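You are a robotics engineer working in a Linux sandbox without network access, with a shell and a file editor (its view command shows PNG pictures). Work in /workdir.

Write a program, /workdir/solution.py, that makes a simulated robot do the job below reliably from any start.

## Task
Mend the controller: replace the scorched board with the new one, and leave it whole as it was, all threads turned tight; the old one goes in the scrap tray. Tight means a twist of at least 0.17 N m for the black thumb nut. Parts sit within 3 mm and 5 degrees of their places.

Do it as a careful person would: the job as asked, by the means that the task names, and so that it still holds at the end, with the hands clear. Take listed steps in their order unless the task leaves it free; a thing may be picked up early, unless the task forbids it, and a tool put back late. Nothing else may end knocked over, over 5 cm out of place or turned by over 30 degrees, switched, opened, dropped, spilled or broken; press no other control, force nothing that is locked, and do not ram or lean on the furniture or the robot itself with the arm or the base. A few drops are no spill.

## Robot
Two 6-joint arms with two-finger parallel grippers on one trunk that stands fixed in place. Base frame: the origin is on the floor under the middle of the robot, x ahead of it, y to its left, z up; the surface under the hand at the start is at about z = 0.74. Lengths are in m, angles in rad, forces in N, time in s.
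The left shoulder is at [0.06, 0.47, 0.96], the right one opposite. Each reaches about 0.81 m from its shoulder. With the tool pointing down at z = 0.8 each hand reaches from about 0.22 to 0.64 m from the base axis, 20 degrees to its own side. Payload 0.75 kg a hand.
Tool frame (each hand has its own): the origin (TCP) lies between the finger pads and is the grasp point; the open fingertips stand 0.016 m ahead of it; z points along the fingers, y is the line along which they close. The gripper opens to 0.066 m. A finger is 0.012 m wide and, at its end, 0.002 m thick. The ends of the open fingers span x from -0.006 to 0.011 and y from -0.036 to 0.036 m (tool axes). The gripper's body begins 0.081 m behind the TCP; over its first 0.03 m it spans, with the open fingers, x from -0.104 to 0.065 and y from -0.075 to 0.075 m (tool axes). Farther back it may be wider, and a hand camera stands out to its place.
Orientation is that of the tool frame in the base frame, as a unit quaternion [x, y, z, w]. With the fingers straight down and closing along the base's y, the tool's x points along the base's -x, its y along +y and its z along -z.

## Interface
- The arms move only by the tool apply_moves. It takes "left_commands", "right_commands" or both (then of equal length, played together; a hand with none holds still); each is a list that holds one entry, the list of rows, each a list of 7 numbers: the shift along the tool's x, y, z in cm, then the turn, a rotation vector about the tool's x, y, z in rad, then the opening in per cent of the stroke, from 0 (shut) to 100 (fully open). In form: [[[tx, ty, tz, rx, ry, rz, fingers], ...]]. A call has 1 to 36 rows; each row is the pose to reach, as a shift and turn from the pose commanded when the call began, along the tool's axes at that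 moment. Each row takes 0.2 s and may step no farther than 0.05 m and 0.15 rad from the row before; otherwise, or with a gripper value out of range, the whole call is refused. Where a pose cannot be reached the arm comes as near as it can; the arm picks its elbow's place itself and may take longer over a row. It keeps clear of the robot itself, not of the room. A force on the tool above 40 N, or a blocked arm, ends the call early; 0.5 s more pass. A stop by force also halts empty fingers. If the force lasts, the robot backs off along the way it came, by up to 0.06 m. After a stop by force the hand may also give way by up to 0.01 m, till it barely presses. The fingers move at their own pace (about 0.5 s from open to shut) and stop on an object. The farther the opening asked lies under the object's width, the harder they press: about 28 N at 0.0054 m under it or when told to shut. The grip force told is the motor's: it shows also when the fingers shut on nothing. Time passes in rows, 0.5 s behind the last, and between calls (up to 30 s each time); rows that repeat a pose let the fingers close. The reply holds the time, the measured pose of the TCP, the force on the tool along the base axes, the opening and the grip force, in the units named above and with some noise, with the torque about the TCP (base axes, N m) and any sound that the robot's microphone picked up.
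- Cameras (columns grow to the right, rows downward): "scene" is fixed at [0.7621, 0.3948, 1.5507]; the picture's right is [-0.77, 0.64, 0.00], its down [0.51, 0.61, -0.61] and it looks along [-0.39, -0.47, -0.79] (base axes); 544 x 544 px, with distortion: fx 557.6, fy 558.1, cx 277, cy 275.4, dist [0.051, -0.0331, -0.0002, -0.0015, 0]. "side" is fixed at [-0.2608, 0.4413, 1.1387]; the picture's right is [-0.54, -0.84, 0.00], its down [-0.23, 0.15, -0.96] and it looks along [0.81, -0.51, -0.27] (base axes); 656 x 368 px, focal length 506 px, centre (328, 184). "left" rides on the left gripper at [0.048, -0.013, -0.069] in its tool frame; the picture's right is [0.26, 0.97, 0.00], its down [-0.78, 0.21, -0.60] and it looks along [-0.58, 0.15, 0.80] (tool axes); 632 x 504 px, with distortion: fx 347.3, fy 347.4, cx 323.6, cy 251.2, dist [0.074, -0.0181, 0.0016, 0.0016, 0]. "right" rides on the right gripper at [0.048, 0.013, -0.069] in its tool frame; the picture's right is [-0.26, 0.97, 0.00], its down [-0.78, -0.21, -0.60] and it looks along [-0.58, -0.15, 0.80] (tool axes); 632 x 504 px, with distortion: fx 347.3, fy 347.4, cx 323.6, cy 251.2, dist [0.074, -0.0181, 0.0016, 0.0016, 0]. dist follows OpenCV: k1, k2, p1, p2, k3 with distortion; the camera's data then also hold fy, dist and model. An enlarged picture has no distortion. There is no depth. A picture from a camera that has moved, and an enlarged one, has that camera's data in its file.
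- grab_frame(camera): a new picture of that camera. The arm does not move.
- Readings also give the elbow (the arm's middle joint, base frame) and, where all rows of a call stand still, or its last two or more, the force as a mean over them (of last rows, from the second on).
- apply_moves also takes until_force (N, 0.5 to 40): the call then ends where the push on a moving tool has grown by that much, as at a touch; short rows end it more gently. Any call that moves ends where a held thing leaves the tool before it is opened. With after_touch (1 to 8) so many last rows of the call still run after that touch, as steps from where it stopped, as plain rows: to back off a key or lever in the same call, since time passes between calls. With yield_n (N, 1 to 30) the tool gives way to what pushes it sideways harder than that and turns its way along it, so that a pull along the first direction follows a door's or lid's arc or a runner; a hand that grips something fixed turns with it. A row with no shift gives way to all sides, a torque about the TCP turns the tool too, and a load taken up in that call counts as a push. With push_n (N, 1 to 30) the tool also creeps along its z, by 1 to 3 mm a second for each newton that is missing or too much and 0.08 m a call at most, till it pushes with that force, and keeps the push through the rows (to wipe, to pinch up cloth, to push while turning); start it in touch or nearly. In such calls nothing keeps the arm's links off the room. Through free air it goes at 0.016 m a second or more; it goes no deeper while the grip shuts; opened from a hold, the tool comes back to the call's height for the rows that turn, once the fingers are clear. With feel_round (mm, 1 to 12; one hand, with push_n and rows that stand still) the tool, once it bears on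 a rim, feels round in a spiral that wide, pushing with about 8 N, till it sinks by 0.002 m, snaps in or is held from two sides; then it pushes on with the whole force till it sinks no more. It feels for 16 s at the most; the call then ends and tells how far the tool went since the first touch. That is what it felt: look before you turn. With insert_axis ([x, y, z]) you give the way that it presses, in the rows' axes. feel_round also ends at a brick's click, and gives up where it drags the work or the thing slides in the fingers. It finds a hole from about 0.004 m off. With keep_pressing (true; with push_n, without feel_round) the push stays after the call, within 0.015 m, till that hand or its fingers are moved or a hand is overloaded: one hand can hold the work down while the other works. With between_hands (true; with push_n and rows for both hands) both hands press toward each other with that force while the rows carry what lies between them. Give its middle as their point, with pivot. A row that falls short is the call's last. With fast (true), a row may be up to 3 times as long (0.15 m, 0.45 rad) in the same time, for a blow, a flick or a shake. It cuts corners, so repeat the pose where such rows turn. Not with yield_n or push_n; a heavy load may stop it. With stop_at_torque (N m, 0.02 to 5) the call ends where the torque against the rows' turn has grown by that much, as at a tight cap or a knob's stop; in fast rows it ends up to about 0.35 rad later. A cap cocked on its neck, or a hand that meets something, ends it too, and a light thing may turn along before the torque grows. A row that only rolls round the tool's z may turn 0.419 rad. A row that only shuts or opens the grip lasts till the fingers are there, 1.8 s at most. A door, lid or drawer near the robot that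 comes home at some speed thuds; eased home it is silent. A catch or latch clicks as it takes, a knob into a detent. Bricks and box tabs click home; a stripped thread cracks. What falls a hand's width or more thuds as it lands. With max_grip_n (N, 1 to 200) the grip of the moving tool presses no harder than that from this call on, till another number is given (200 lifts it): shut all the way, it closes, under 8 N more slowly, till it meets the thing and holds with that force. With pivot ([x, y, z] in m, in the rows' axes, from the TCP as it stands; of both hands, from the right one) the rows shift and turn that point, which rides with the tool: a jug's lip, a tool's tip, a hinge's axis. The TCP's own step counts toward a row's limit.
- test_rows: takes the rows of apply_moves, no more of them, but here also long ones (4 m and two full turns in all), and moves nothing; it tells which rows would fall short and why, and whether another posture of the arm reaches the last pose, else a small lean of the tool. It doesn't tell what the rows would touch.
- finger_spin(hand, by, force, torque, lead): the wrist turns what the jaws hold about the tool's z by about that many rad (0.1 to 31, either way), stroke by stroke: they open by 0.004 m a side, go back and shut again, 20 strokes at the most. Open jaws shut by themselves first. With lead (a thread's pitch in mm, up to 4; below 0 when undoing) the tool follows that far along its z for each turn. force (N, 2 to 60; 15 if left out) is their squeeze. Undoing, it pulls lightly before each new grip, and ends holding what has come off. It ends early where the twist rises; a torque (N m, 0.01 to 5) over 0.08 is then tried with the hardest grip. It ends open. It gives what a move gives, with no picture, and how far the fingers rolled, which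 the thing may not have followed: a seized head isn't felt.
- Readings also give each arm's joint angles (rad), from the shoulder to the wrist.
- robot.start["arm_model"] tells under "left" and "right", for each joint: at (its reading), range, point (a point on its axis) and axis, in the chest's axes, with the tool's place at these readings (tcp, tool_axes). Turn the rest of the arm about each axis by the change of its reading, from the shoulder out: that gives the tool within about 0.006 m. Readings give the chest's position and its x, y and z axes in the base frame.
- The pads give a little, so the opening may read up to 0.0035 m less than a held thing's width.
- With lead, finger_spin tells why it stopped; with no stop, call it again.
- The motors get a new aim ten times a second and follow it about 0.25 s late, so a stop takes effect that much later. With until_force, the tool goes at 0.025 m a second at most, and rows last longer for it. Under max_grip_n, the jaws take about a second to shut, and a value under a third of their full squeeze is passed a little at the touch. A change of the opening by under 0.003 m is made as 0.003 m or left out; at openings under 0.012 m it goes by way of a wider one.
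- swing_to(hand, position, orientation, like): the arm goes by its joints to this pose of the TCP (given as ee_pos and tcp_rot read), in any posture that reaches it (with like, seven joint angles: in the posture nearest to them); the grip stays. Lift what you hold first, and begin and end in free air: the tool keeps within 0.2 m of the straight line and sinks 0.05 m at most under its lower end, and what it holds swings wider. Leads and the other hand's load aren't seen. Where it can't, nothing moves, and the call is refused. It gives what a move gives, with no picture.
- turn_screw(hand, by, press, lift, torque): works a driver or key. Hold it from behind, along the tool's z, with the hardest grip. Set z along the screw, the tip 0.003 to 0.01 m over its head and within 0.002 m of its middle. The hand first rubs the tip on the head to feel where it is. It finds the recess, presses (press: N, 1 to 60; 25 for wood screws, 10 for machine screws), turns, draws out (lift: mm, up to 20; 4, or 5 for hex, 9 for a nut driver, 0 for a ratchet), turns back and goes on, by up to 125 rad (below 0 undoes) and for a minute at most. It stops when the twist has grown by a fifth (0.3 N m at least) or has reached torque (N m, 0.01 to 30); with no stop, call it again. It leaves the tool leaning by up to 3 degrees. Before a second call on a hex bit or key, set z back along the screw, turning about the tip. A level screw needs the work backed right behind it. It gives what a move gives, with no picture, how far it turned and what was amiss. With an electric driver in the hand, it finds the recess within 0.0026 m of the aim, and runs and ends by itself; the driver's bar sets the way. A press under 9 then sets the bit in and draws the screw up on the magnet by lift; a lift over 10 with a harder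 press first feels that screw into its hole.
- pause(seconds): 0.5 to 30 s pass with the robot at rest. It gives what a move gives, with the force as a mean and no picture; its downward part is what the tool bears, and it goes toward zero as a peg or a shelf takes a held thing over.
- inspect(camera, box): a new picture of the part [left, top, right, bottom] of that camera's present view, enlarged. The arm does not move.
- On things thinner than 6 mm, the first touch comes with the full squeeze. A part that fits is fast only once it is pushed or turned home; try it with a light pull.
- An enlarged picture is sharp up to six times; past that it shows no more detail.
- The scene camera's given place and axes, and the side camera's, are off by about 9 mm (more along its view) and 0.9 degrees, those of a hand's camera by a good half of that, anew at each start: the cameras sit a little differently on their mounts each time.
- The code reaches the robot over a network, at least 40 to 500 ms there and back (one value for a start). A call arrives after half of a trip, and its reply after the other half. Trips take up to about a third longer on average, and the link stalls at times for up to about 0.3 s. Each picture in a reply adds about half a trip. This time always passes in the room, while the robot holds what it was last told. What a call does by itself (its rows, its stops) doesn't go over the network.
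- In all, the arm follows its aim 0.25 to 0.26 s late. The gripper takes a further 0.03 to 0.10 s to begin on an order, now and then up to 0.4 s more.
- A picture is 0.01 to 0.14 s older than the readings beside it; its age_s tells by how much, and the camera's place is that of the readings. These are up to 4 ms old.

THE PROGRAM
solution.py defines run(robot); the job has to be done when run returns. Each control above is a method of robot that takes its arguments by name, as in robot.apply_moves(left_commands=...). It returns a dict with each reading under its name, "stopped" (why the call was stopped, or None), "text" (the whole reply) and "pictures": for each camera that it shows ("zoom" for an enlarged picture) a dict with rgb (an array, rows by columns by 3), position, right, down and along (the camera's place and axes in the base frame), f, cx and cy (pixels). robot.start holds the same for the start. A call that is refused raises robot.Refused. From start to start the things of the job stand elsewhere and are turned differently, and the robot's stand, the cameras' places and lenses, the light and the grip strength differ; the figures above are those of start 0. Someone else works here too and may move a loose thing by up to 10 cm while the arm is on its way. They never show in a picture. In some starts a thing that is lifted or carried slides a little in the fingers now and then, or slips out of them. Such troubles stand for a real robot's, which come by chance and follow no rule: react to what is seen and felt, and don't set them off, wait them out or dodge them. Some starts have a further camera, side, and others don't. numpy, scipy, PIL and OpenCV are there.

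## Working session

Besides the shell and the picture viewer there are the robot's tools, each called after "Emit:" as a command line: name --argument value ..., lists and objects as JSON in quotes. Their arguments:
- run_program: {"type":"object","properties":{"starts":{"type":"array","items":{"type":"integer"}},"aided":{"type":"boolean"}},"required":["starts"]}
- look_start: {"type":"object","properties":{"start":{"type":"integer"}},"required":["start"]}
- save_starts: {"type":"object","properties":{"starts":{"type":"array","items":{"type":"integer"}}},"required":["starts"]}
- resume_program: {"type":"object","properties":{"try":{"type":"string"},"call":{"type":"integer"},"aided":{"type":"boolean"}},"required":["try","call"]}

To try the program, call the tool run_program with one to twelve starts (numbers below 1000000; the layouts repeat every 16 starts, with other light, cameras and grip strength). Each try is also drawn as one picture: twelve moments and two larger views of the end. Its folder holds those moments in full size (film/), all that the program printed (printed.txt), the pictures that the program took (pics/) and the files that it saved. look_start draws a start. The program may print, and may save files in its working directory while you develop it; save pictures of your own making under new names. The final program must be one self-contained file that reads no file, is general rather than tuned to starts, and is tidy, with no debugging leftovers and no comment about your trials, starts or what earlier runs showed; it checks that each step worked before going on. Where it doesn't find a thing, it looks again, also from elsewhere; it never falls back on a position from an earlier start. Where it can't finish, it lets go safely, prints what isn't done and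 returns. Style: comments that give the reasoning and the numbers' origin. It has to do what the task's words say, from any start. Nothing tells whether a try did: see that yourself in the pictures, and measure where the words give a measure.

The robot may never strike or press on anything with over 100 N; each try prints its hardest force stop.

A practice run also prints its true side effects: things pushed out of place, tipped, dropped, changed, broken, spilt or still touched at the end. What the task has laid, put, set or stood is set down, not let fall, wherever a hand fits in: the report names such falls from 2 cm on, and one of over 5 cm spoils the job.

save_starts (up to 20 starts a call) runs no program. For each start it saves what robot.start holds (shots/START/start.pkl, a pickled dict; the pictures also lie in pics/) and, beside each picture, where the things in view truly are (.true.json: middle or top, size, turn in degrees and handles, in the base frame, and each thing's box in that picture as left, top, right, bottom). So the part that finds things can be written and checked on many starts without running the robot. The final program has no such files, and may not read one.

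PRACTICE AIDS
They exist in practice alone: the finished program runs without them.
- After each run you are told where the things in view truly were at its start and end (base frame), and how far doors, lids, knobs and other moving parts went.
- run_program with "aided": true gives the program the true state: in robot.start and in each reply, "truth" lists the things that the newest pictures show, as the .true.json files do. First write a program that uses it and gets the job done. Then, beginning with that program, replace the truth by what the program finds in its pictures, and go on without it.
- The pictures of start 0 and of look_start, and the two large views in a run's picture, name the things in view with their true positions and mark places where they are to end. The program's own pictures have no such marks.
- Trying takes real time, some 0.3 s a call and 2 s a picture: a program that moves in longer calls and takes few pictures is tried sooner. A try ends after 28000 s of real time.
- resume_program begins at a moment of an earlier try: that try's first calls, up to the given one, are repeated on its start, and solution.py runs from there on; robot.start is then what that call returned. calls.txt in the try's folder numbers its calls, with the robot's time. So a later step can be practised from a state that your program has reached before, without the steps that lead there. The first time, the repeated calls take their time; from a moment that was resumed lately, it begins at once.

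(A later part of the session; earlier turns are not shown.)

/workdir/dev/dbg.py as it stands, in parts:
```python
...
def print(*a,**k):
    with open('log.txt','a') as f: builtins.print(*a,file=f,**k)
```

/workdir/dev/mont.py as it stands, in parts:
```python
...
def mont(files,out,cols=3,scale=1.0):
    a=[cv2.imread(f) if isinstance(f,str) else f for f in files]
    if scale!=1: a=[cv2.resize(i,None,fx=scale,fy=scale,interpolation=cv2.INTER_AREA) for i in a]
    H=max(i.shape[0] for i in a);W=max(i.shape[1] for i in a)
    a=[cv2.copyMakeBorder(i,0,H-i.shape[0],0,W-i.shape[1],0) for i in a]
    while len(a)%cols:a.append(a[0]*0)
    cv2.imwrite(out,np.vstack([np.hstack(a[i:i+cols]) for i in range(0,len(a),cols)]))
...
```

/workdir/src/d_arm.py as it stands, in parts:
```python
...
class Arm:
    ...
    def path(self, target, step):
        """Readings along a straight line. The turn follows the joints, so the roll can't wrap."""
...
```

```bash
cd /workdir; cat src/c_models.py src/d_arm.py src/e_world.py
```

```text
# ---------------------------------------------------------------------------
# The parts, in mm, measured in enlarged pictures. Each stands on z = 0.
# The controller's x runs along it, and its sockets are on its -y side.
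# ---------------------------------------------------------------------------

BENCH = 0.74
STUD_X = 63.0
HOOD_FOOT, HOOD_TOP, FAN_TOP = 14.0, 74.0, 88.3
NUT_RADIUS, NUT_HEIGHT = 10.8, 14.0


def finger_shape(width):
    """Both fingers in the tool's axes: wedges whose inner faces spread by 5.5 degrees."""
    shape = Shape()
    for side in (-1, 1):
        def section(back):
            inner = side * (width / MM / 2 + 0.0967 * back)
            outer = inner + side * (2.45 + 0.324 * back)
            far, near, z = -1.35 - 0.35 * back, 8.45 + 0.208 * back, 16 - back
            return [(far, inner, z), (near + 0.6, inner, z), (near, outer, z), (far, outer, z)]
        tip = section(0)
        shape.line(tip[0], tip[1], -side * EY, EZ, -1, step=1)
        shape.line(tip[0], section(62)[0], -side * EY, -EX, -1, step=2)
        shape.line(tip[2], section(36)[2], EX, side * EY, -1, step=1.5)
        shape.hull(tip + section(70))
    return shape


def nut_shape():
    shape = Shape()
    shape.post(0, 0, NUT_RADIUS, 5.2, NUT_HEIGHT - 0.2, -1)
    shape.ring((0, 0, NUT_HEIGHT), 3.05, tone=-1, count=10, mark=True)
    return shape


def hood_shape():
    shape = Shape()
    shape.box((-76, -33, HOOD_FOOT), (76, 33, HOOD_TOP), trim=3, upright=0.3)
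    shape.box((-20, -20, HOOD_TOP), (20, 20, FAN_TOP), -1, step=2, trim=3, upright=0)
    for side in (-1, 1):
        for slit in range(-6, 7):
            for way in (-1, 1):
                x = 8.1 * slit + 1.2 * way
                shape.line((x, 33 * side, 27), (x, 33 * side, 58.5), side * EY, way * EX, -1, 0.5,
                           step=8, mark=True)
    return shape


def plinth_shape():
    shape = Shape()
    shape.box((-76, -33, 0), (76, 33, HOOD_FOOT), trim=3, weight=0.3, skip=("+z",), upright=0)
    return shape


# ---------------------------------------------------------------------------
# Moving: soft joints with friction, whose readings are some degrees off.
# ---------------------------------------------------------------------------

STROKE = 0.066
JOINTS = [0, 1, 3, 4, 5, 6]         # the third of the seven readings is a dummy
DOWN = np.diag([-1.0, 1.0, -1.0])   # fingers down, closing along y


class Trouble(Exception):
    """A step didn't work, and trying again is no use."""


def hand_down(x, y, z, yaw=0.0):
    return pose((x, y, z), rot(EZ * yaw) @ DOWN)


def raised(p, height):
    return pose(EZ * height) @ p


def gap(a, b):
    """The twist, in base axes and about a's origin, that takes pose a to pose b."""
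    return np.r_[b[:3, 3] - a[:3, 3], rotvec(b[:3, :3] @ a[:3, :3].T)]


class Chain:
    """An arm's kinematics, from the model that the robot gives."""

    def __init__(self, model, chest):
        self.rest = np.array(model["at"])[JOINTS]
        self.limits = np.array(model["range"])[JOINTS]
        self.points = np.array(model["point"])[JOINTS] + chest
        self.axes = unit(np.array(model["axis"])[JOINTS])
        u, _, v = np.linalg.svd(np.array(model["tool_axes"]).T)
        self.tool = pose(np.array(model["tcp"]) + chest, u @ v)
        self.shoulder = self.points[1]

    def unfold(self, angles):
        """The tool's pose, and each joint's point and axis."""
        link, points, axes = np.eye(4), [], []
        for point, axis, turn in zip(self.points, self.axes, angles - self.rest):
            points.append(carry(link, point))
            axes.append(link[:3, :3] @ axis)
            spin = rot(axis * turn)
            link = link @ pose(point - spin @ point, spin)
        return link @ self.tool, np.array(points), np.array(axes)

    def forward(self, angles):
        return self.unfold(angles)[0]

    def rates(self, angles):
        tool, points, axes = self.unfold(angles)
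        return tool, np.vstack([np.cross(axes, tool[:3, 3] - points).T, axes.T])

    def solve(self, target, seed):
        """The angles nearest to the seed for a pose, or the nearest that the elbow allows."""
        angles = np.array(seed, float)
        for _ in range(40):
            tool, rates = self.rates(angles)
            step = np.linalg.solve(rates.T @ rates + 1e-6 * np.eye(6), rates.T @ gap(tool, target))
            before = angles
            angles = angles + step / max(1, np.abs(step).max() / 0.4)
            angles[2] = max(angles[2], ELBOW_STRAIGHT + 0.02)
            if np.abs(angles - before).max() < 1e-6:
                break
        return angles


ELBOW_STRAIGHT = np.arctan2(0.06, 0.30)     # the upper arm is cranked by 0.06 m


class Arm:
    """Takes a hand to true poses.

    The estimator supplies what the readings are off by (`error`: six joint offsets and a
    shift). Friction lets each joint stop short of its aim on either side, by up to 0.02 rad
    at the shoulder, which is 12 mm at the hand. So every row aims beyond its goal by that
    play, joint by joint, and the play is learnt from where the joints come to rest.
    """

    def __init__(self, robot, name):
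        self.robot, self.name = robot, name
        self.side = 1 if name == "left" else -1
        self.chain = Chain(robot.start["arm_model"][name], np.array(robot.start["chest position"]))
        self.error = np.zeros(9)
        self.take(robot.start)
        self.aim = self.chain.forward(self.angles)
        self.opening = self.width
        self.play = np.c_[np.zeros(6), np.ones(6)]
        self.play_doubt = np.array([np.diag([0.005, 0.25]) ** 2] * 6)
        self.mount = inv(self.read) @ Picture(robot.start["pictures"][name]).told

    def take(self, reply):
        """Keeps a reply's readings. The pose is read more finely than the joint angles."""
        self.reply = reply
        self.read = pose(reply[self.name + "_ee_pos"],
                         Rotation.from_quat(reply[self.name + "_tcp_rot"]).as_matrix())
        self.angles = self.chain.solve(self.read, np.array(reply[self.name + "_joint angles"])[JOINTS])
        self.width = reply[self.name + "_width"]
        self.force = np.array(reply.get(self.name + "_mean force", reply[self.name + "_contact_force"]))

    def pose_at(self, angles, error=None):
        error = self.error if error is None else error
        return pose(error[6:]) @ self.chain.forward(angles + error[:6])

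    @property
    def pose(self):
        return self.pose_at(self.angles)

    def angles_for(self, target, seed=None):
        """The readings at a true pose, elbow up, and with the wrist's roll within its range."""
        if seed is None:
            way = (target @ pose((0, 0, -0.2)))[:3, 3] - self.chain.shoulder
            heading = np.arctan2(way[1], way[0])
            seed = np.array([-self.side * heading, 0.4, 1.3, 0, 1.4, 0])
            seed[5] = rotvec(inv(self.chain.forward(seed)) @ target)[2] * np.sign(
                self.chain.axes[5] @ self.chain.tool[:3, 2])
        angles = self.chain.solve(pose(-self.error[6:]) @ target, seed + self.error[:6]) - self.error[:6]
        angles[5] = wrap(angles[5])
        return angles

    def reaches(self, target, bend=0.3):
        """Whether a pose is within the joints' ranges, with the elbow still bent that much."""
        angles = self.angles_for(target)
        low, high = self.chain.limits.T
        return (norm(gap(self.pose_at(angles), target)) < 1e-3 and angles[2] > ELBOW_STRAIGHT + bend
                and np.all((angles > low + 0.1) & (angles < high - 0.1)))

    def usual_play(self, angles):
        """Half the play of each joint; the shoulder's grows with the arm's overhang."""
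        overhang = norm((self.chain.unfold(angles)[1][4] - self.chain.shoulder)[:2])
        return np.array([0.0032, 0.004 + 0.028 * overhang, 0.0085, 0.0038, 0.007, 0.0038])

    def send(self, aims, opening=None, **options):
        """Plays joint aims as rows, with rows put in where a step would be too long."""
        self.opening = self.opening if opening is None else opening
        fingers = float(np.clip(100 * self.opening / STROKE, 0, 100))
        poses, last = [], self.aim
        for aim in aims:
            step = to_twist(inv(last) @ self.chain.forward(aim))
            count = int(max(norm(step[:3]) / 0.045, norm(step[3:]) / 0.14)) + 1
            poses += [last @ from_twist(step * (k + 1) / count) for k in range(count)]
            last = poses[-1]
        while poses:
            turned = np.cumsum([norm(gap(a, b)[3:]) for a, b in zip([self.aim] + poses, poses)])
            count = min(36, int(np.sum(turned < 3.0)))
            rows = [[*(to_twist(inv(self.aim) @ p) * (100, 100, 100, 1, 1, 1)).round(5).tolist(), fingers]
                    for p in poses[:count]]
            self.take(self.robot.apply_moves(**{self.name + "_commands": [rows]}, **options))
            self.aim, poses = poses[count - 1], poses[count:]
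            if self.reply["stopped"]:
                self.lose_aim()
                return False
        return True

    def lose_aim(self):
        """After a stop, or a call that moves by itself, the aim is only known to be nearby."""
        self.aim = self.chain.forward(self.angles + self.play[:, 0])
        self.play_doubt[:, 0, 0] += 0.008 ** 2

    def roll(self, by, step=0.4, **options):
        """Turns the last joint alone, so that the others stay where their friction holds them."""
        count = int(abs(by) / step) + 1
        fingers = float(np.clip(100 * self.opening / STROKE, 0, 100))
        rows = [[0, 0, 0, 0, 0, float(by * (k + 1) / count), fingers] for k in range(count)]
        self.take(self.robot.apply_moves(**{self.name + "_commands": [rows]}, **options))
        self.aim = self.aim @ flat(0, 0, 0, by)
        if self.reply["stopped"]:
            self.lose_aim()
        return not self.reply["stopped"]

    def path(self, target, step):
        """Readings along a straight line. The turn follows the joints, so the roll can't wrap."""
        start, goal = self.pose, self.angles_for(target)
        count = int(max(norm(gap(start, target)[:3]) / step, np.abs(goal - self.angles).max() / 0.11)) + 1
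        angles = []
        for share in np.arange(1, count) / count:
            seed = self.angles + share * (goal - self.angles)
            place = start[:3, 3] + share * (target[:3, 3] - start[:3, 3])
            angles.append(self.angles_for(pose(place, self.pose_at(seed)[:3, :3]), seed))
        return np.array(angles + [goal])

    def follow(self, path, opening=None, free=True, relax=True, **options):
        """One pass along a path of readings. In free air it also teaches the play."""
        start = self.angles
        steps = np.diff(np.vstack([start, path]), axis=0)
        half = self.usual_play(path[-1])
        ways = np.sign(steps) * (np.abs(path[-1] - start) + np.abs(steps) > 0.06 * half)
        middle, reach = self.play[:, 0], self.play[:, 1] * half
        # Take up the play first, so that all joints set off together. At the end let the aim
        # back to the middle of the play, where the joints don't creep on.
        aims = [start + middle + 0.8 * ways[0] * reach, *(path + middle + ways * reach)]
        aims += [aims[-1]] * 2 + [path[-1] + middle] * relax
        if not self.send(aims, opening, **options):
            return False
        self.play_doubt[:, 0, 0] += (0.0005 + 0.006 * min(np.abs(path[-1] - start)[:3].max(), 1)) ** 2
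        for j in range(6) if free else ():
            way, moved = ways[-1, j], self.angles[j] - start[j]
            if len(path) < 3 and abs(moved) > 0.001:
                way = np.sign(moved)
            if way:
                lead = way * max(way * aims[-1][j], way * aims[-2][j]) - self.angles[j]
                rates, doubt = np.array([1, way * half[j]]), self.play_doubt[j]
                gain = doubt @ rates / (rates @ doubt @ rates + (0.12 * half[j]) ** 2)
                self.play[j] += gain * (lead - rates @ self.play[j])
                self.play[j, 1] = np.clip(self.play[j, 1], 0.4, 1.8)
                self.play_doubt[j] = doubt - np.outer(gain, rates @ doubt) + np.diag([0, 0.02]) ** 2
        return True

    def move(self, target, within=0.004, opening=None, step=0.035, tries=5):
        """Goes straight to a true pose in free air, and corrects until it is that near (m)."""
        for _ in range(tries):
            if not self.follow(self.path(target, step), opening):
                return False
            miss = gap(self.pose, target)
            # A turn counts by what it does 3 cm from the fingertips; height matters least.
            if max(norm(miss[:3] * (1, 1, 0.6)), 0.03 * norm(miss[3:])) < within:
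                break
        return True

    def grip(self, opening, **options):
        """Sets the fingers. Two still rows also give the force as a mean."""
        aim = self.chain.solve(self.aim, self.angles)
        return self.send([aim] * 4, opening, **options)


# ---------------------------------------------------------------------------
# Knowing: one Kalman filter for the arms' errors and the places of the things.
# ---------------------------------------------------------------------------

class Estimate:
    """Named blocks of unknowns with a joint covariance.

    A thing that stands on the bench has x, y and yaw. Seeing it gives six numbers, so the
    other three, and every further look, go to correct the arm that carries the camera.
    """

    def __init__(self):
        self.value, self.doubt, self.slots = np.zeros(0), np.zeros((0, 0)), {}

    def set(self, name, value, spread):
        if name not in self.slots:
            self.slots[name] = np.arange(len(value)) + len(self.value)
            self.value = np.r_[self.value, value]
            self.doubt = np.pad(self.doubt, (0, len(value)))
        slots = self.slots[name]
        self.value[slots] = value
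        self.doubt[slots], self.doubt[:, slots] = 0, 0
        self.loosen(name, spread)

    def loosen(self, name, spread):
        self.doubt[self.slots[name], self.slots[name]] += np.square(spread)

    def __getitem__(self, name):
        return self.value[self.slots[name]]

    def __contains__(self, name):
        return name in self.slots

    def linearise(self, names, model):
        """A modelled pose, and its rates (in its own axes) over all unknowns."""
        expected = model(*(self[name] for name in names))
        rates = np.zeros((6, len(self.value)))
        for slot in np.concatenate([self.slots[name] for name in names]):
            nudged = self.value.copy()
            nudged[slot] += 1e-5
            rates[:, slot] = to_twist(inv(expected) @ model(*(nudged[self.slots[n]] for n in names))) / 1e-5
        return expected, rates

    def expect(self, names, model):
        expected, rates = self.linearise(names, model)
        return expected, rates @ self.doubt @ rates.T

    def update(self, names, model, seen, noise):
        """Takes in a measured pose; repeated, since the first guess may be degrees off."""
        before = self.value.copy()
        for _ in range(3):
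            expected, rates = self.linearise(names, model)
            gain = self.doubt @ rates.T @ np.linalg.inv(rates @ self.doubt @ rates.T + noise)
            self.value = before + gain @ (to_twist(inv(expected) @ seen) + rates @ (self.value - before))
        self.doubt = self.doubt - gain @ rates @ self.doubt
        self.doubt = (self.doubt + self.doubt.T) / 2
```

```bash
cd /workdir; cat dev/dbg.py dev/xw.py dev/dv.py dev/mk.sh dev/mont.py dev/lastlog
```

```text
import pickle
np.set_printoptions(precision=2, suppress=True, linewidth=220)
def keep(robot,arm,name,cam=None,box=None,extra=None):
    cam=cam or arm.name
    r=robot.grab_frame(camera=cam) if box is None else robot.inspect(camera=cam,box=[int(b) for b in box])
    p=dict(r['pictures'][cam if box is None else 'zoom'])
    p['cam']=cam;p['read']={k:v for k,v in arm.reply.items() if k not in('pictures','text')};p['box']=box;p['extra']=extra
    pickle.dump(p,open(name+'.pkl','wb'));cv2.imwrite(name+'.png',np.asarray(p['rgb'])[:,:,::-1])
    return Picture(p)
def said(arm): return [l for l in arm.reply['text'].split('\n') if not l.startswith(('left_','right_','chest','t:','left joints','right joints'))]
def truth(r,name): return [t for t in r.get('truth',{}).get('things',[]) if t['name']==name] if isinstance(r.get('truth'),dict) else [t for t in r.get('truth',[]) if t['name']==name]
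def handeye(pic,mount,w):
    sh=finger_shape(w);sh.solids=[];g=inv(mount);best=[]
    for dz in np.arange(-18,18.1,3):
        T=pose((0,0,dz*MM))@g
        t=Trace(pic,sh,T);sc,s=t.slide(60,3)
        T=pose((*(s/pic.f*0.085),0))@T
        best.append(Fit(pic,sh,g,spread(0.01,0.005),begin=T,reach=10))
    return max(best,key=lambda a:a.merit)
def whole_shape():
    s=hood_shape().join(plinth_shape())
    for x in(-1,1): s.join(nut_shape(),pose((x*STUD_X*MM,0,HOOD_TOP*MM)))
    return s

import builtins
def print(*a,**k):
    with open('log.txt','a') as f: builtins.print(*a,file=f,**k)
class XW:
    def __init__(s,robot):
        s.robot=robot;s.A={h:Arm(robot,h) for h in('left','right')};s.est=Estimate();s.n=0;s.eye={}
        for h,a in s.A.items():
            s.est.set(h,np.zeros(9),np.r_[np.array([1,1.2,1.2,2.2,2.2,1.5])*DEG,[0.003]*3]);a.last=a.angles.copy()
    def calib(s,a):
        f=handeye(keep(s.robot,a,'cal_'+a.name),a.mount,a.width);a.eye=f.seen;print('eye',f.share,to_twist(f.seen@a.mount)*1e3)
    def thing(s,name,z=BENCH):
        v=s.est[name];return flat(v[0],v[1],z,v[2])
    def look(s,a,name,shape,z=BENCH,held=None,tag=''):
        d=min(np.abs(a.angles-a.last).max(),1.5);a.last=a.angles.copy()
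        s.est.loosen(a.name,np.r_[np.ones(6)*(0.02+0.1*d)*DEG,np.ones(3)*(0.2+0.5*d)*MM])
        s.n+=1;pic=keep(s.robot,a,'p%03d%s'%(s.n,tag),extra=dict(eye=a.eye,pose=a.pose))
        scr=Shape().join(finger_shape(a.width),a.eye).solids
        if held is not None: scr+=Shape().join(held[0],a.eye@held[1]).solids
        model=lambda e,v:a.eye@inv(a.pose_at(a.angles,e))@flat(v[0],v[1],z,v[2])
        g,P=s.est.expect([a.name,name],model)
        sl=3*np.sqrt(np.diag(P)[:3].max())+0.002
        G=[g] if sl<0.008 else [g@flat(0,0,dz,an*DEG) for an in(-4,0,4) for dz in (-0.01,0,0.01)]
        f=seek(pic,shape,G,sl,P+spread(0.0005,0.003),scr)
        f=Fit(pic,shape,f.seen,spread(0.005,0.03),scr,reach=2)
        print('look',s.n,name,'share %.2f'%f.share,f.count,'inn',to_twist(inv(g)@f.seen)*[1e3,1e3,1e3,1/DEG,1/DEG,1/DEG])
        if f.share>0.5:
            s.est.update([a.name,name],model,f.seen,2*f.doubt+spread(0.0002,0.002))
            for h,b in s.A.items(): b.error=s.est[h]
        return f
    def show(s,a,tag,W=None):
        T=a.pose if W is None else inv(W)@a.pose
        print(tag,'t',a.reply['t'],'p',T[:3,3]*1e3,'z',T[:3,2]*100,'q',a.angles,'F',a.force,'M',a.reply[a.name+'_moment'],'w',a.width,a.reply[a.name+'_grasp_force'],a.reply['stopped'],said(a))
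    def zoom(s,a,P,size,name,cam='scene'):
        d=s.robot.start['pictures'][cam] if cam in s.robot.start.get('pictures',{}) else s.cams[cam]
        pic=Picture(d);c=carry(inv(pic.told),P);uv=c[:2]/c[2]*pic.f+[d['cx'],d['cy']];r=size/c[2]*pic.f[0]/2
        return keep(s.robot,a,name,cam,[uv[0]-r,uv[1]-r,uv[0]+r,uv[1]+r])
def save(w,name='state.pkl'):
    d={k:v for k,v in w.__dict__.items() if k not in('robot','A','est')}
    pickle.dump(d|{'A':{h:{k:v for k,v in x.__dict__.items() if k not in('robot','chain')}|{'ch':x.chain.__dict__} for h,x in w.A.items()},'est':w.est.__dict__},open(name,'wb'))
def restore(robot,path,start):
    d=pickle.load(open(path,'rb'));st=pickle.load(open('/workdir/shots/%d/start.pkl'%start,'rb'))
    w=XW.__new__(XW);w.__dict__.update(d);w.robot=robot;w.est=Estimate();w.est.__dict__.update(d['est']);w.A={};w.cams=st['pictures']
    for h,x in d['A'].items():
        a=Arm.__new__(Arm);a.__dict__.update(x);a.robot=robot;a.chain=Chain(st['arm_model'][h],np.array(st['chest position']))
        if 'ch' in x: a.chain.__dict__.update(x['ch'])
        w.A[h]=a
    return w
import sys,pickle,json,glob
sys.path.insert(0,'/workdir/dev')
import os
for f in sorted(glob.glob('/workdir/src/[a-e]_*.py')): exec(compile(open(f).read(),f,'exec'))
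from mont import mont
np.set_printoptions(precision=4, suppress=True, linewidth=200)
def load(f):
    if f.endswith('.pkl'): d=pickle.load(open(f,'rb'))
    else:
        d=json.load(open(f[:-4]+'.json'));d['rgb']=cv2.imread(f)[:,:,::-1]
    p=Picture(d);p.data=d;return p
def draw(pic,traces,s=2,match=3,crop=None):
    im=cv2.resize(pic.rgb[:,:,::-1],None,fx=s,fy=s,interpolation=cv2.INTER_CUBIC)
    for t in traces if isinstance(traces,list) else [traces]:
        if len(t.pixels)==0: continue
        sh,cl=t.match(match)
        for p,a,b in zip(t.pixels,sh,cl):
            col=(0,255,0) if abs(a)<1 and b>0.3 else (0,0,255)
            cv2.circle(im,tuple((((p+0.5)*s-0.5)*16).round().astype(int)),16,col,-1,cv2.LINE_AA,4)
    if crop: im=im[crop[1]*s:crop[3]*s,crop[0]*s:crop[2]*s]
    return im
def grid(pic,box,s,gamma=1.0):
    im=cv2.resize(pic.rgb[box[1]:box[3],box[0]:box[2],::-1],None,fx=s,fy=s,interpolation=cv2.INTER_CUBIC)
    im=(255*(im/255.)**gamma).astype(np.uint8)
    st=10 if s>=5 else 20 if s>=2.5 else 50
    for x in range(-(-box[0]//st)*st,box[2],st):
        X=int((x-box[0]+0.5)*s);cv2.line(im,(X,0),(X,6),(0,0,255));cv2.putText(im,str(x),(X-10,17),0,0.35,(0,0,255))
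        for y in range(-(-box[1]//st)*st,box[3],st): cv2.circle(im,(X,int((y-box[1]+0.5)*s)),1,(0,0,255),-1)
    for y in range(-(-box[1]//st)*st,box[3],st):
        Y=int((y-box[1]+0.5)*s);cv2.putText(im,str(y),(2,Y+4),0,0.35,(0,0,255))
    return im
def bundle(views,build,par,free,reaches=(8,5,3,3,2,2),verbose=True,sig=3.0):
    """views: dicts with pic, seen, key(optional), prior=(T,sig6) optional; build(par,view)->Shape"""
    par=dict(par);par0=dict(par)
    for reach in reaches:
        n=len(free);N=n+6*len(views);H=np.zeros((N,N));g=np.zeros(N);st=[]
        for i,v in enumerate(views):
            sh=build(par,v);t=Trace(v['pic'],sh,v['seen'],v.get('screens',()))
            if len(t.pixels)==0: H[n+6*i:n+6*i+6,n+6*i:n+6*i+6]+=np.eye(6);continue
            d,cl=t.match(reach);J=np.zeros((len(d),n+6));eye=inv(v['seen'])[:3,3]
            pr=lambda T,P:np.sum((v['pic'].project(carry(T,P))-t.pixels)*t.normal,1)
            for k,name in enumerate(free):
                for e in (1e-2,-1e-2):
                    s2=build({**par,name:par[name]+e},v)
                    if len(s2.rows)==len(sh.rows) and len(s2.posts)==len(sh.posts):
                        J[:,k]=pr(v['seen'],s2.edges(eye)[0][t.index])/e;break
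            for k in range(6): J[:,n+k]=pr(v['seen']@from_twist(np.eye(6)[k]*1e-5),t.place)/1e-5
            w=cl*t.weight/(1+(d/(0.35*reach))**2)/0.5**2
            idx=np.r_[np.arange(n),n+6*i+np.arange(6)]
            H[np.ix_(idx,idx)]+=J.T@(J*w[:,None]);g[idx]+=J.T@(w*d)
            T0,s6=v.get('prior',(v['seen'],np.r_[[0.02]*3,[0.1]*3]))
            e=to_twist(inv(v['seen'])@T0);H[idx[n:],idx[n:]]+=1/s6**2;g[idx[n:]]+=e/s6**2
            st.append((np.mean((np.abs(d)<1)&(cl>0.3)),np.sqrt(np.sum(w*d*d)/w.sum())));v['trace']=t
        for k,name in enumerate(free): H[k,k]+=1/sig**2;g[k]+=(par0[name]-par[name])/sig**2
        x=np.linalg.solve(H,g)
        for k,name in enumerate(free): par[name]+=x[k]
        for i,v in enumerate(views): v['seen']=v['seen']@from_twist(x[n+6*i:n+6*i+6])
    if verbose:
        C=np.sqrt(np.diag(np.linalg.inv(H)))
        print(' '.join('%s=%.2f(%.2f)'%(nm,par[nm],C[k]) for k,nm in enumerate(free)));print(np.array(st).T.round(2))
    return par
def pnp(pic,P,uv,guess):
    K=np.array([[pic.f[0],0,pic.c[0]],[0,pic.f[1],pic.c[1]],[0,0,1]])
    ok,r,t=cv2.solvePnP(np.array(P,float)*MM,np.array(uv,float),K,None,rotvec(guess).reshape(3,1).copy(),guess[:3,3].reshape(3,1).copy(),True)
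    return pose(t.ravel(),rot(r.ravel()))
def hit(pic,seen,uv,axis,val):
    C=inv(seen);d=C[:3,:3]@pic.rays(uv);return ((C[:3,3]+d*(val*MM-C[axis,3])/d[axis])/MM).round(1)
exec(open('/workdir/dev/dbg.py').read());del print
def tool(r,h): return pose(r[h+'_ee_pos'],Rotation.from_quat(r[h+'_tcp_rot']).as_matrix())
MOUNT={'left':from_twist(np.array([0.0478,-0.0128,-0.0691,-0.5438,-0.4182,1.2641])),'right':from_twist(np.array([0.0477,0.0129,-0.0693,-0.4475,-0.5822,1.7591]))}
#!/bin/bash
cd /workdir/dev; cat /workdir/src/[a-e]_*.py dbg.py "$@" > /workdir/solution.py; python3 -m py_compile /workdir/solution.py
import sys,cv2,numpy as np
def mont(files,out,cols=3,scale=1.0):
    a=[cv2.imread(f) if isinstance(f,str) else f for f in files]
    if scale!=1: a=[cv2.resize(i,None,fx=scale,fy=scale,interpolation=cv2.INTER_AREA) for i in a]
    H=max(i.shape[0] for i in a);W=max(i.shape[1] for i in a)
    a=[cv2.copyMakeBorder(i,0,H-i.shape[0],0,W-i.shape[1],0) for i in a]
    while len(a)%cols:a.append(a[0]*0)
    cv2.imwrite(out,np.vstack([np.hstack(a[i:i+cols]) for i in range(0,len(a),cols)]))
if __name__=='__main__':
    mont(sys.argv[3:],'/tmp/a.png',int(sys.argv[1]),float(sys.argv[2]))
#!/bin/bash
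cd /workdir; d=$(ls -d runs/*/ | tail -1); echo $d; cut -c1-${1:-260} $d/log.txt
```

```bash
cd /workdir; ls runs/009_start5; cat dev/e6.py; cat runs/009_start5/log.txt | cut -c1-250; tail -5 runs/009_start5/calls.txt | cut -c1-200
```

```text
calls.txt
film
film.png
h0.pkl
h0.png
h1.pkl
h1.png
h2.pkl
h2.png
h3.pkl
h3.png
h4.pkl
h4.png
in0.pkl
in0.png
in1.pkl
in1.png
in2.pkl
in2.png
in3.pkl
in3.png
in4.pkl
in4.png
in5.pkl
in5.png
inz0.pkl
inz0.png
inz1.pkl
inz1.png
inz2.pkl
inz2.png
inz3.pkl
inz3.png
inz4.pkl
inz4.png
inz5.pkl
inz5.png
log.txt
p027.pkl
p027.png
p028.pkl
p028.png
p029.pkl
p029.png
pics
printed.txt
solution.py
state.pkl
z_in.pkl
z_in.png
z_in2.pkl
z_in2.png
z_lift.pkl
z_lift.png
def run(robot):
    w=restore(robot,'/workdir/runs/008_start5/state.pkl',5);a=w.A['right'];b=w.A['left']
    bare=hood_shape().join(plinth_shape())
    W=w.thing('ctl');yaw=wrap(yaw_of(W)+np.pi/2)
    a.move(hand_down(*carry(W,(0,-0.03,0.17)),yaw),0.01,opening=0.066);w.est.loosen('ctl',[0.003,0.003,0.03]);w.look(a,'ctl',bare)
    W=w.thing('ctl');yaw=wrap(yaw_of(W)+np.pi/2)
    a.move(hand_down(*carry(W,(0,0,0.12)),yaw),0.002);w.look(a,'ctl',bare)
    W=w.thing('ctl');yaw=wrap(yaw_of(W)+np.pi/2)
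    a.move(hand_down(*carry(W,(0,0,0.093)),yaw),0.001);w.look(a,'ctl',bare);w.show(a,'at fan',W)
    a.grip(0,max_grip_n=200);w.show(a,'grip',W);keep(robot,a,'h0')
    for i,z in enumerate((0.11,0.14,0.18,0.21)):
        a.follow(a.path(hand_down(*carry(W,(0,0,z)),yaw),0.01),free=False);w.show(a,'lift',W);keep(robot,a,'h%d'%(i+1),extra=dict(eye=a.eye,pose=a.pose))
    w.zoom(a,carry(W,(0,0,0.09)),0.25,'z_lift')
    a.move(hand_down(0.35,-0.33,0.95,0),0.01);a.move(hand_down(0.35,-0.33,0.83,0),0.003)
    a.follow(a.path(hand_down(0.35,-0.33,0.817,0),0.004),free=False);w.show(a,'set')
    a.grip(0.066);a.move(raised(a.pose,0.12),0.02)
    w.zoom(a,carry(W,(0,0,0.04)),0.18,'z_in');w.zoom(a,carry(W,(0,0,0.04)),0.18,'z_in2','side')
    for i,(d,r) in enumerate((((0,-0.03,0.17),0),((0.02,0,0.16),1.57),((-0.02,0,0.16),-1.57),((0,0,0.13),0),((0,0,0.13),1.57),((0,0,0.13),-1.57))):
        a.move(hand_down(*carry(W,d),yaw+r),0.005);keep(robot,a,'in%d'%i,extra=dict(eye=a.eye,pose=a.pose,W=W))
        keep(robot,a,'inz%d'%i,box=[170,40,470,280],extra=dict(eye=a.eye,pose=a.pose,W=W))
    save(w)
look 27 ctl share 0.87 385 inn [ 0.67 -2.37 -0.44 -1.37 -0.25  0.05]
look 28 ctl share 0.87 252 inn [-0.32 -0.47  0.27 -0.68 -0.06 -0.09]
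look 29 ctl share 0.81 207 inn [-0.25  0.5  -0.32 -0.27  0.08 -0.1 ]
at fan t 360.9 p [-0.44  0.21 93.37] z [  -0.1    0.3 -100. ] q [1.01 0.59 1.47 0.04 1.08 0.53] F [-0.9 -0.8 -0.7] M [0.07, -0.06, -0.01] w 0.0659 0.1 None []
grip t 363.1 p [-0.03 -0.09 93.58] z [   0.1     0.25 -100.  ] q [1.01 0.59 1.47 0.04 1.08 0.53] F [ 0.04  0.34 -0.05] M [-0.23, 0.08, -0.04] w 0.0394 33.1 None []
lift t 365.3 p [  0.44  -0.55 105.03] z [   0.52   -0.83 -100.  ] q [1.01 0.58 1.45 0.04 1.12 0.53] F [ 0.7  0.8 -2.8] M [-0.05, 0.05, 0.01] w 0.0394 33.2 None []
lift t 367.9 p [ -0.81  -0.17 137.58] z [  0.35  -1.1  -99.99] q [1.01 0.54 1.4  0.04 1.21 0.53] F [ 1.1  3.  -2.9] M [-0.05, 0.02, 0.01] w 0.0394 33.1 None []
lift t 370.8 p [ -0.37   0.   175.69] z [   0.54   -0.64 -100.  ] q [1.01 0.5  1.35 0.04 1.31 0.54] F [ 0.5  0.8 -2.9] M [-0.08, 0.05, 0.0] w 0.0394 33.1 None []
lift t 373.4 p [ -0.66  -0.58 205.76] z [  0.33  -0.95 -99.99] q [1.01 0.47 1.28 0.04 1.4  0.53] F [-0.2 -0.1 -2.7] M [-0.09, 0.05, -0.05] w 0.0394 33.4 None []
set t 382.0 p [ 351.09 -327.87  823.67] z [  0.93   0.43 -99.99] q [0.43 0.18 2.22 0.04 0.73 0.42] F [-4.1 -1.1 16.5] M [0.13, 0.26, 0.01] w 0.0394 32.8 None []
225 415.6 s inspect
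226 422.1 s apply_moves
227 423.8 s apply_moves
228 423.9 s grab_frame
229 424.3 s inspect
```

View /workdir/start0/pics/000_scene.png

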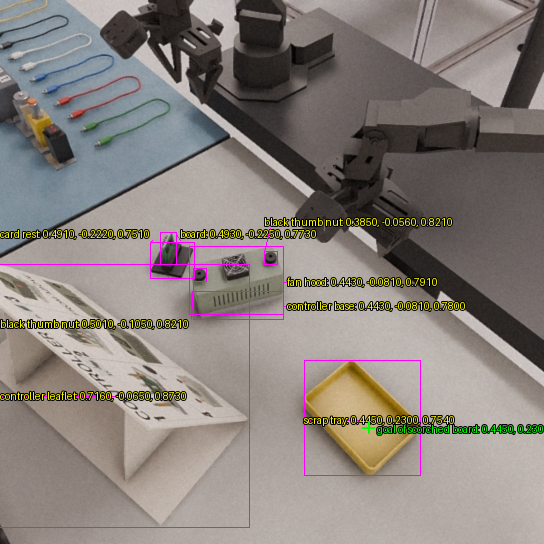

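```bash
cd /workdir/runs/009_start5; python3 ../../dev/mont.py 3 1.0 in0.png in1.png in2.png in3.png in4.png in5.png; cp /tmp/a.png /tmp/b.png; python3 ../../dev/mont.py 2 1.0 z_in.png z_in2.png; python3 -c "
import cv2
for f in ['inz0','z_in']: print(cv2.imread(f+'.png').shape)"
```

```text
(504, 632, 3)
(544, 544, 3)
```

View /tmp/b.png

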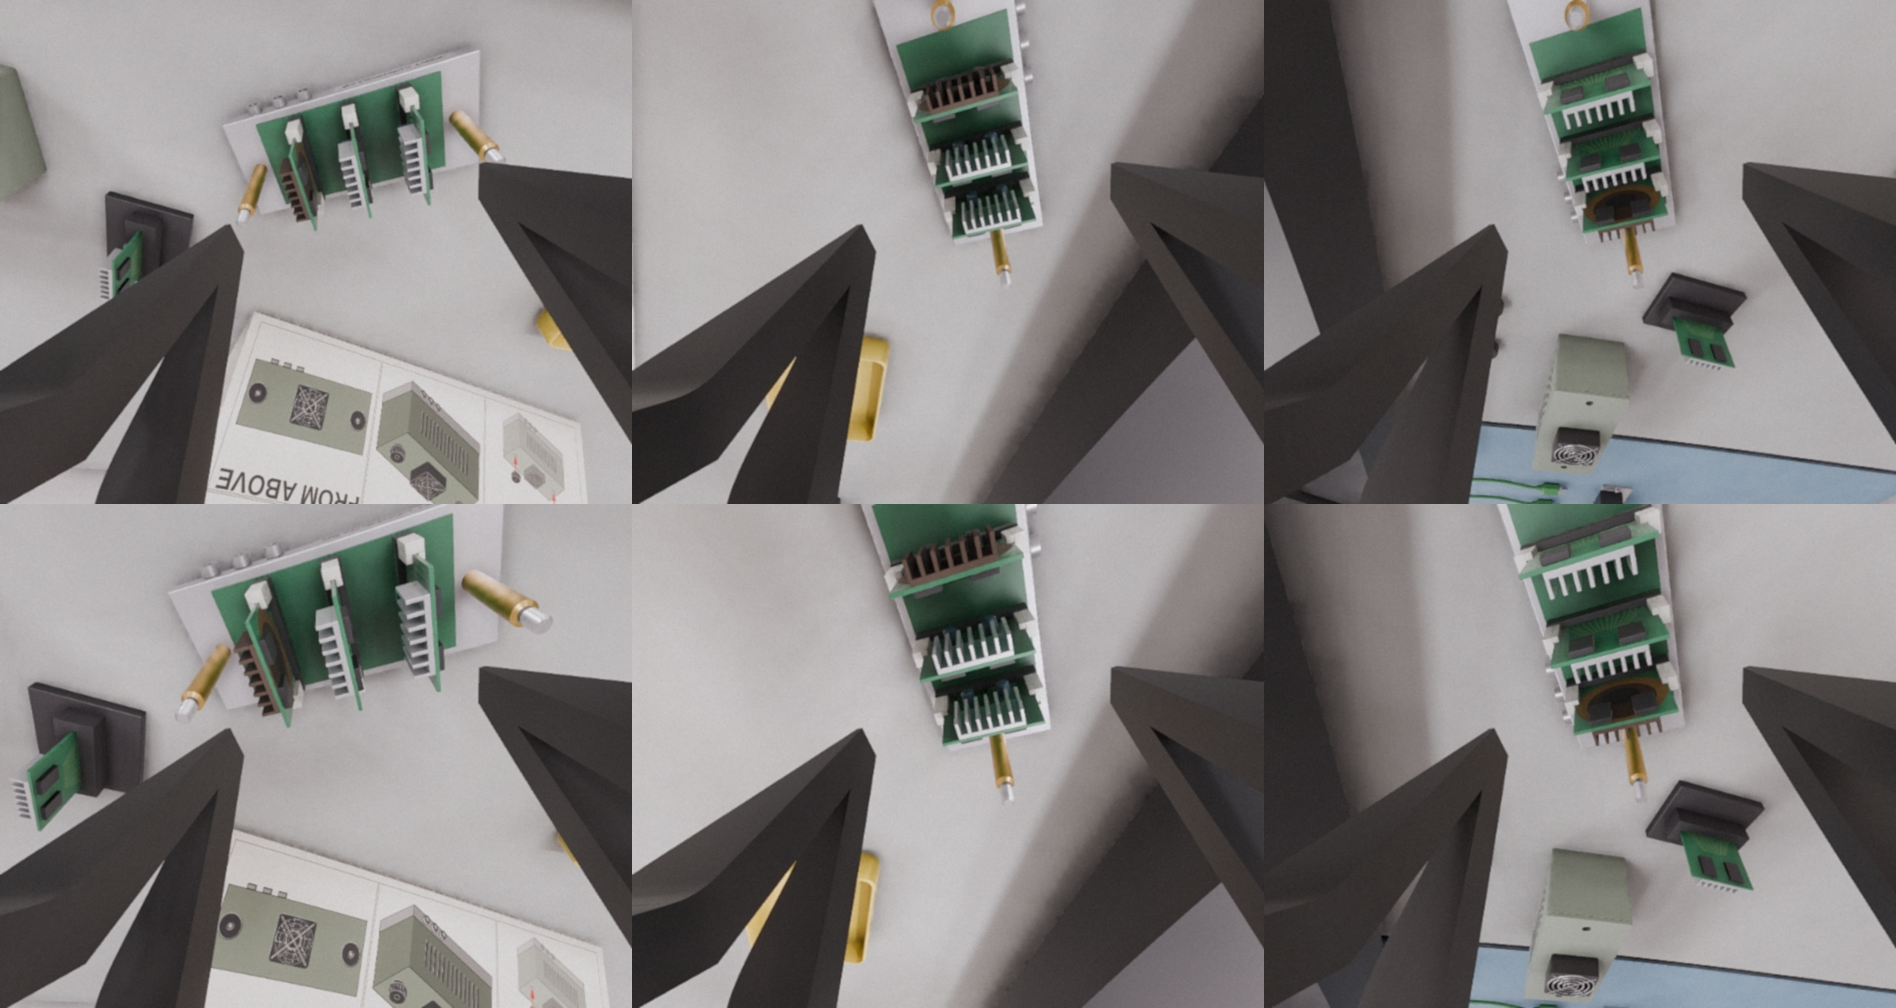

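View /tmp/a.png

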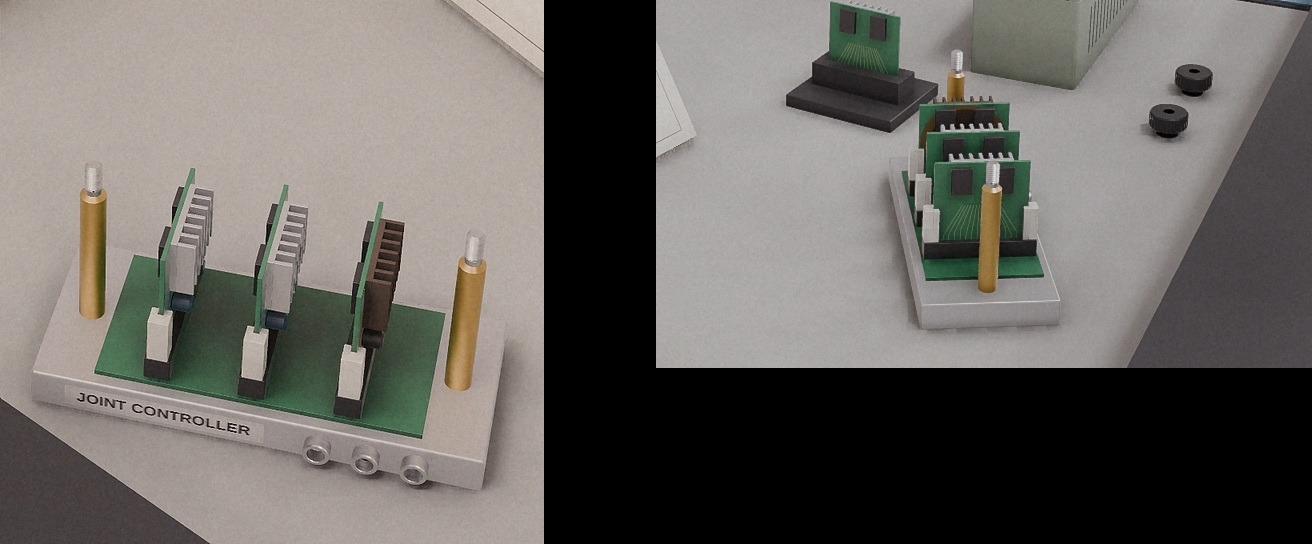

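```bash
cd /workdir/runs/009_start5; python3 ../../dev/mont.py 3 1.0 inz0.png inz1.png inz2.png inz3.png inz4.png inz5.png; ls ../003_start1/pics ../002_start1/pics ../004_start1 | head -80
```

```text
../002_start1/pics:
000_left.json
000_left.png
000_right.json
000_right.png
000_scene.json
000_scene.png
000_side.json
000_side.png
001_zoom.json
001_zoom.png

../003_start1/pics:
000_left.json
000_left.png
000_right.json
000_right.png
000_scene.json
000_scene.png
000_side.json
000_side.png
001_zoom.json
001_zoom.png
002_zoom.json
002_zoom.png
003_zoom.json
003_zoom.png
004_zoom.json
004_zoom.png
006_right.json
006_right.png

../004_start1:
calls.txt
f0.pkl
f0.png
f0a.pkl
f0a.png
f100.pkl
f100.png
f100a.pkl
f100a.png
f100b.pkl
f100b.png
f30.pkl
f30.png
f60.pkl
f60.png
film
film.png
pics
printed.txt
s0.pkl
s0.png
solution.py
v0.pkl
v0.png
v1.pkl
v1.png
v2.pkl
v2.png
v3.pkl
v3.png
v4.pkl
v4.png
v5.pkl
v5.png
v6.pkl
v6.png
```

View /tmp/a.png

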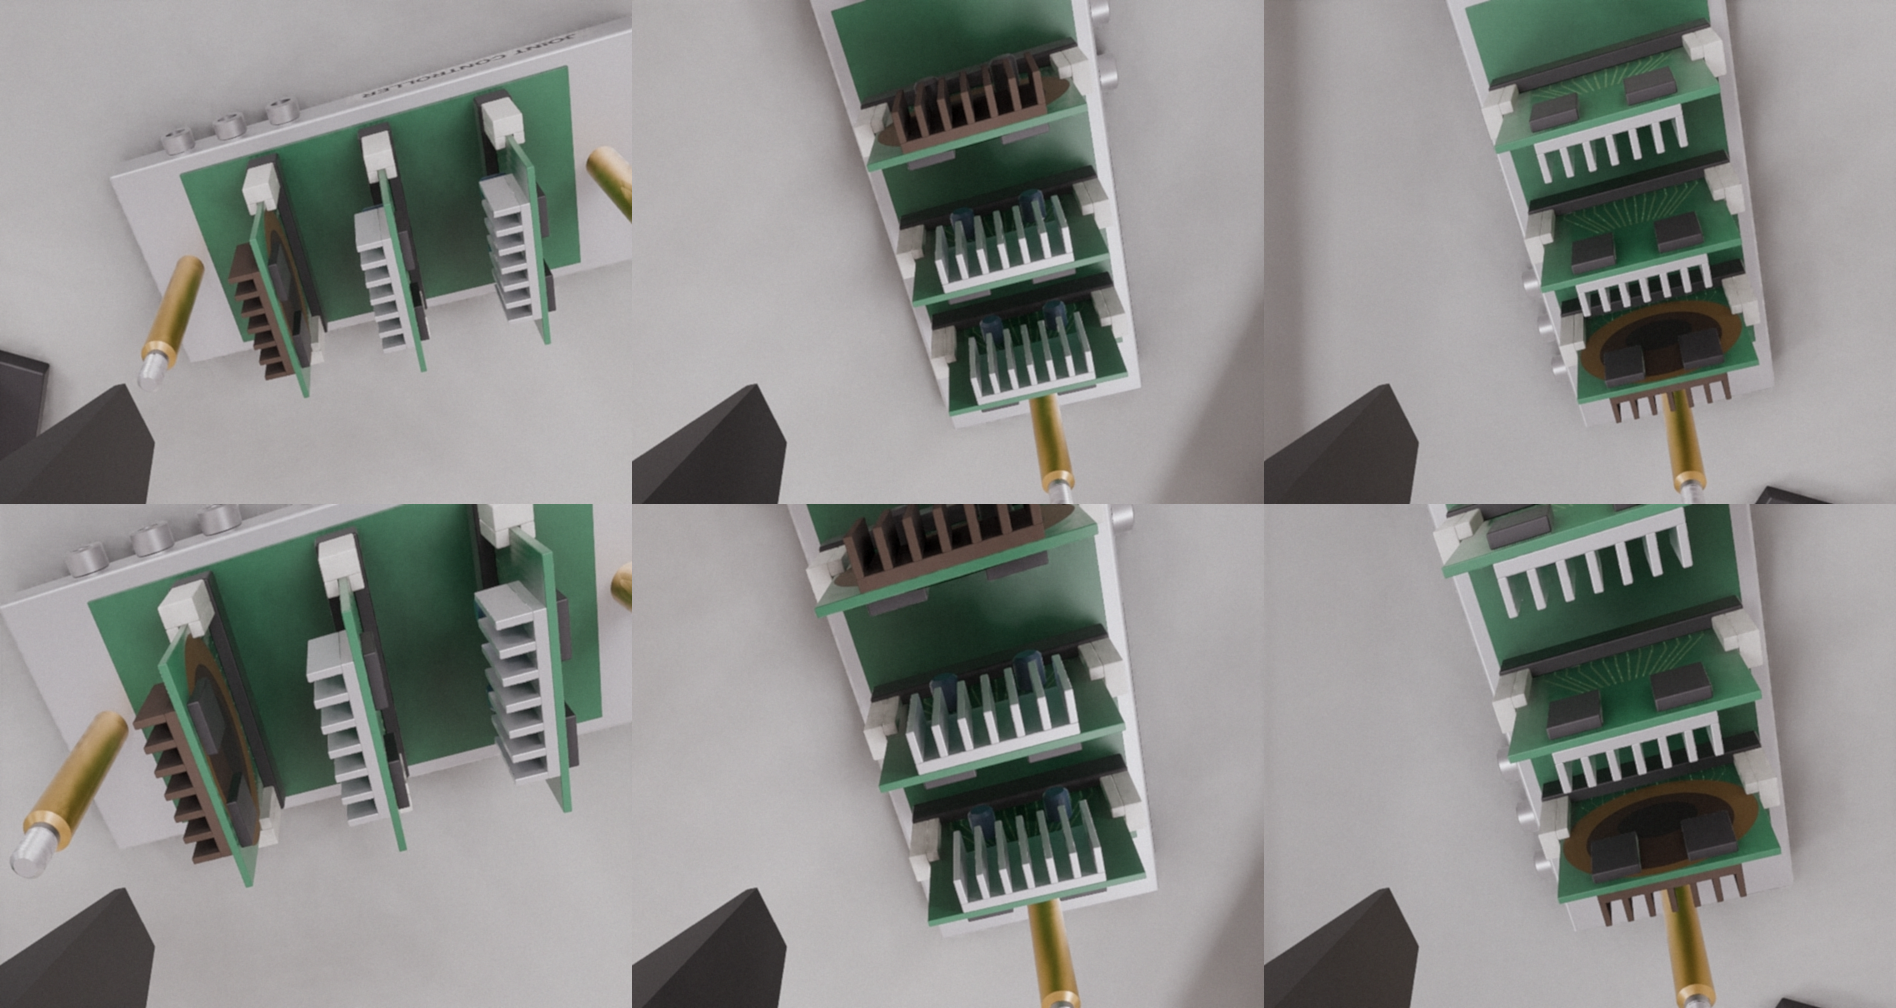

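```bash
cd /workdir/runs/009_start5; python3 -c "
import cv2
a=cv2.imread('inz3.png')[0:200,120:560];a=cv2.resize(a,None,fx=4,fy=4,interpolation=cv2.INTER_CUBIC)
b=cv2.imread('z_in.png')[250:430,110:410];b=cv2.resize(b,None,fx=4,fy=4,interpolation=cv2.INTER_CUBIC)
import sys;sys.path.insert(0,'/workdir/dev');from mont import mont
mont([a,b],'/tmp/a.png',1)"; cat /workdir/dev/m8.py | head -40
```

```text
from dv import *
from scipy.optimize import least_squares
st=pickle.load(open('../shots/1/start.pkl','rb'))
out=pickle.load(open('/tmp/cal.pkl','rb'))
for (run,h),(E,W,D) in out.items():
    ch=Chain(st['arm_model'][h],np.array(st['chest position']))
    Q=[ch.solve(d[0],d[1]) for d in D]
    def res(x,show=False):
        R=[]
        for q,d in zip(Q,D):
            T=pose(x[6:9])@ch.forward(q+x[:6]);Et=E@from_twist(np.r_[x[9:11],0,x[11:13],0])
            Tm=W@flat(0,0,0,x[13])@inv(d[2])@Et
            e=gap(T,Tm);R.append(e/np.r_[[0.0005]*3,[0.003]*3])
            if show: print('   ',e[:3]*1e3,e[3:]/DEG,'%.2f'%d[4],((d[5]@inv(MOUNT[h]))[:3,3]-d[0][:3,3])*1e3)
        return np.r_[np.concatenate(R),x[:6]/0.05,x[6:9]/0.004,x[9:11]/0.01,x[11:13]/0.01,x[13]/0.01]
    s=least_squares(res,np.zeros(14),x_scale=0.01,loss='soft_l1');x=s.x
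    print(run,h,'dq',x[:6]/DEG,'dp',x[6:9]*1e3,'axis at',x[9:11]*1e3,'tilt',x[11:13]/DEG)
    if h=='right':res(x,True)
```

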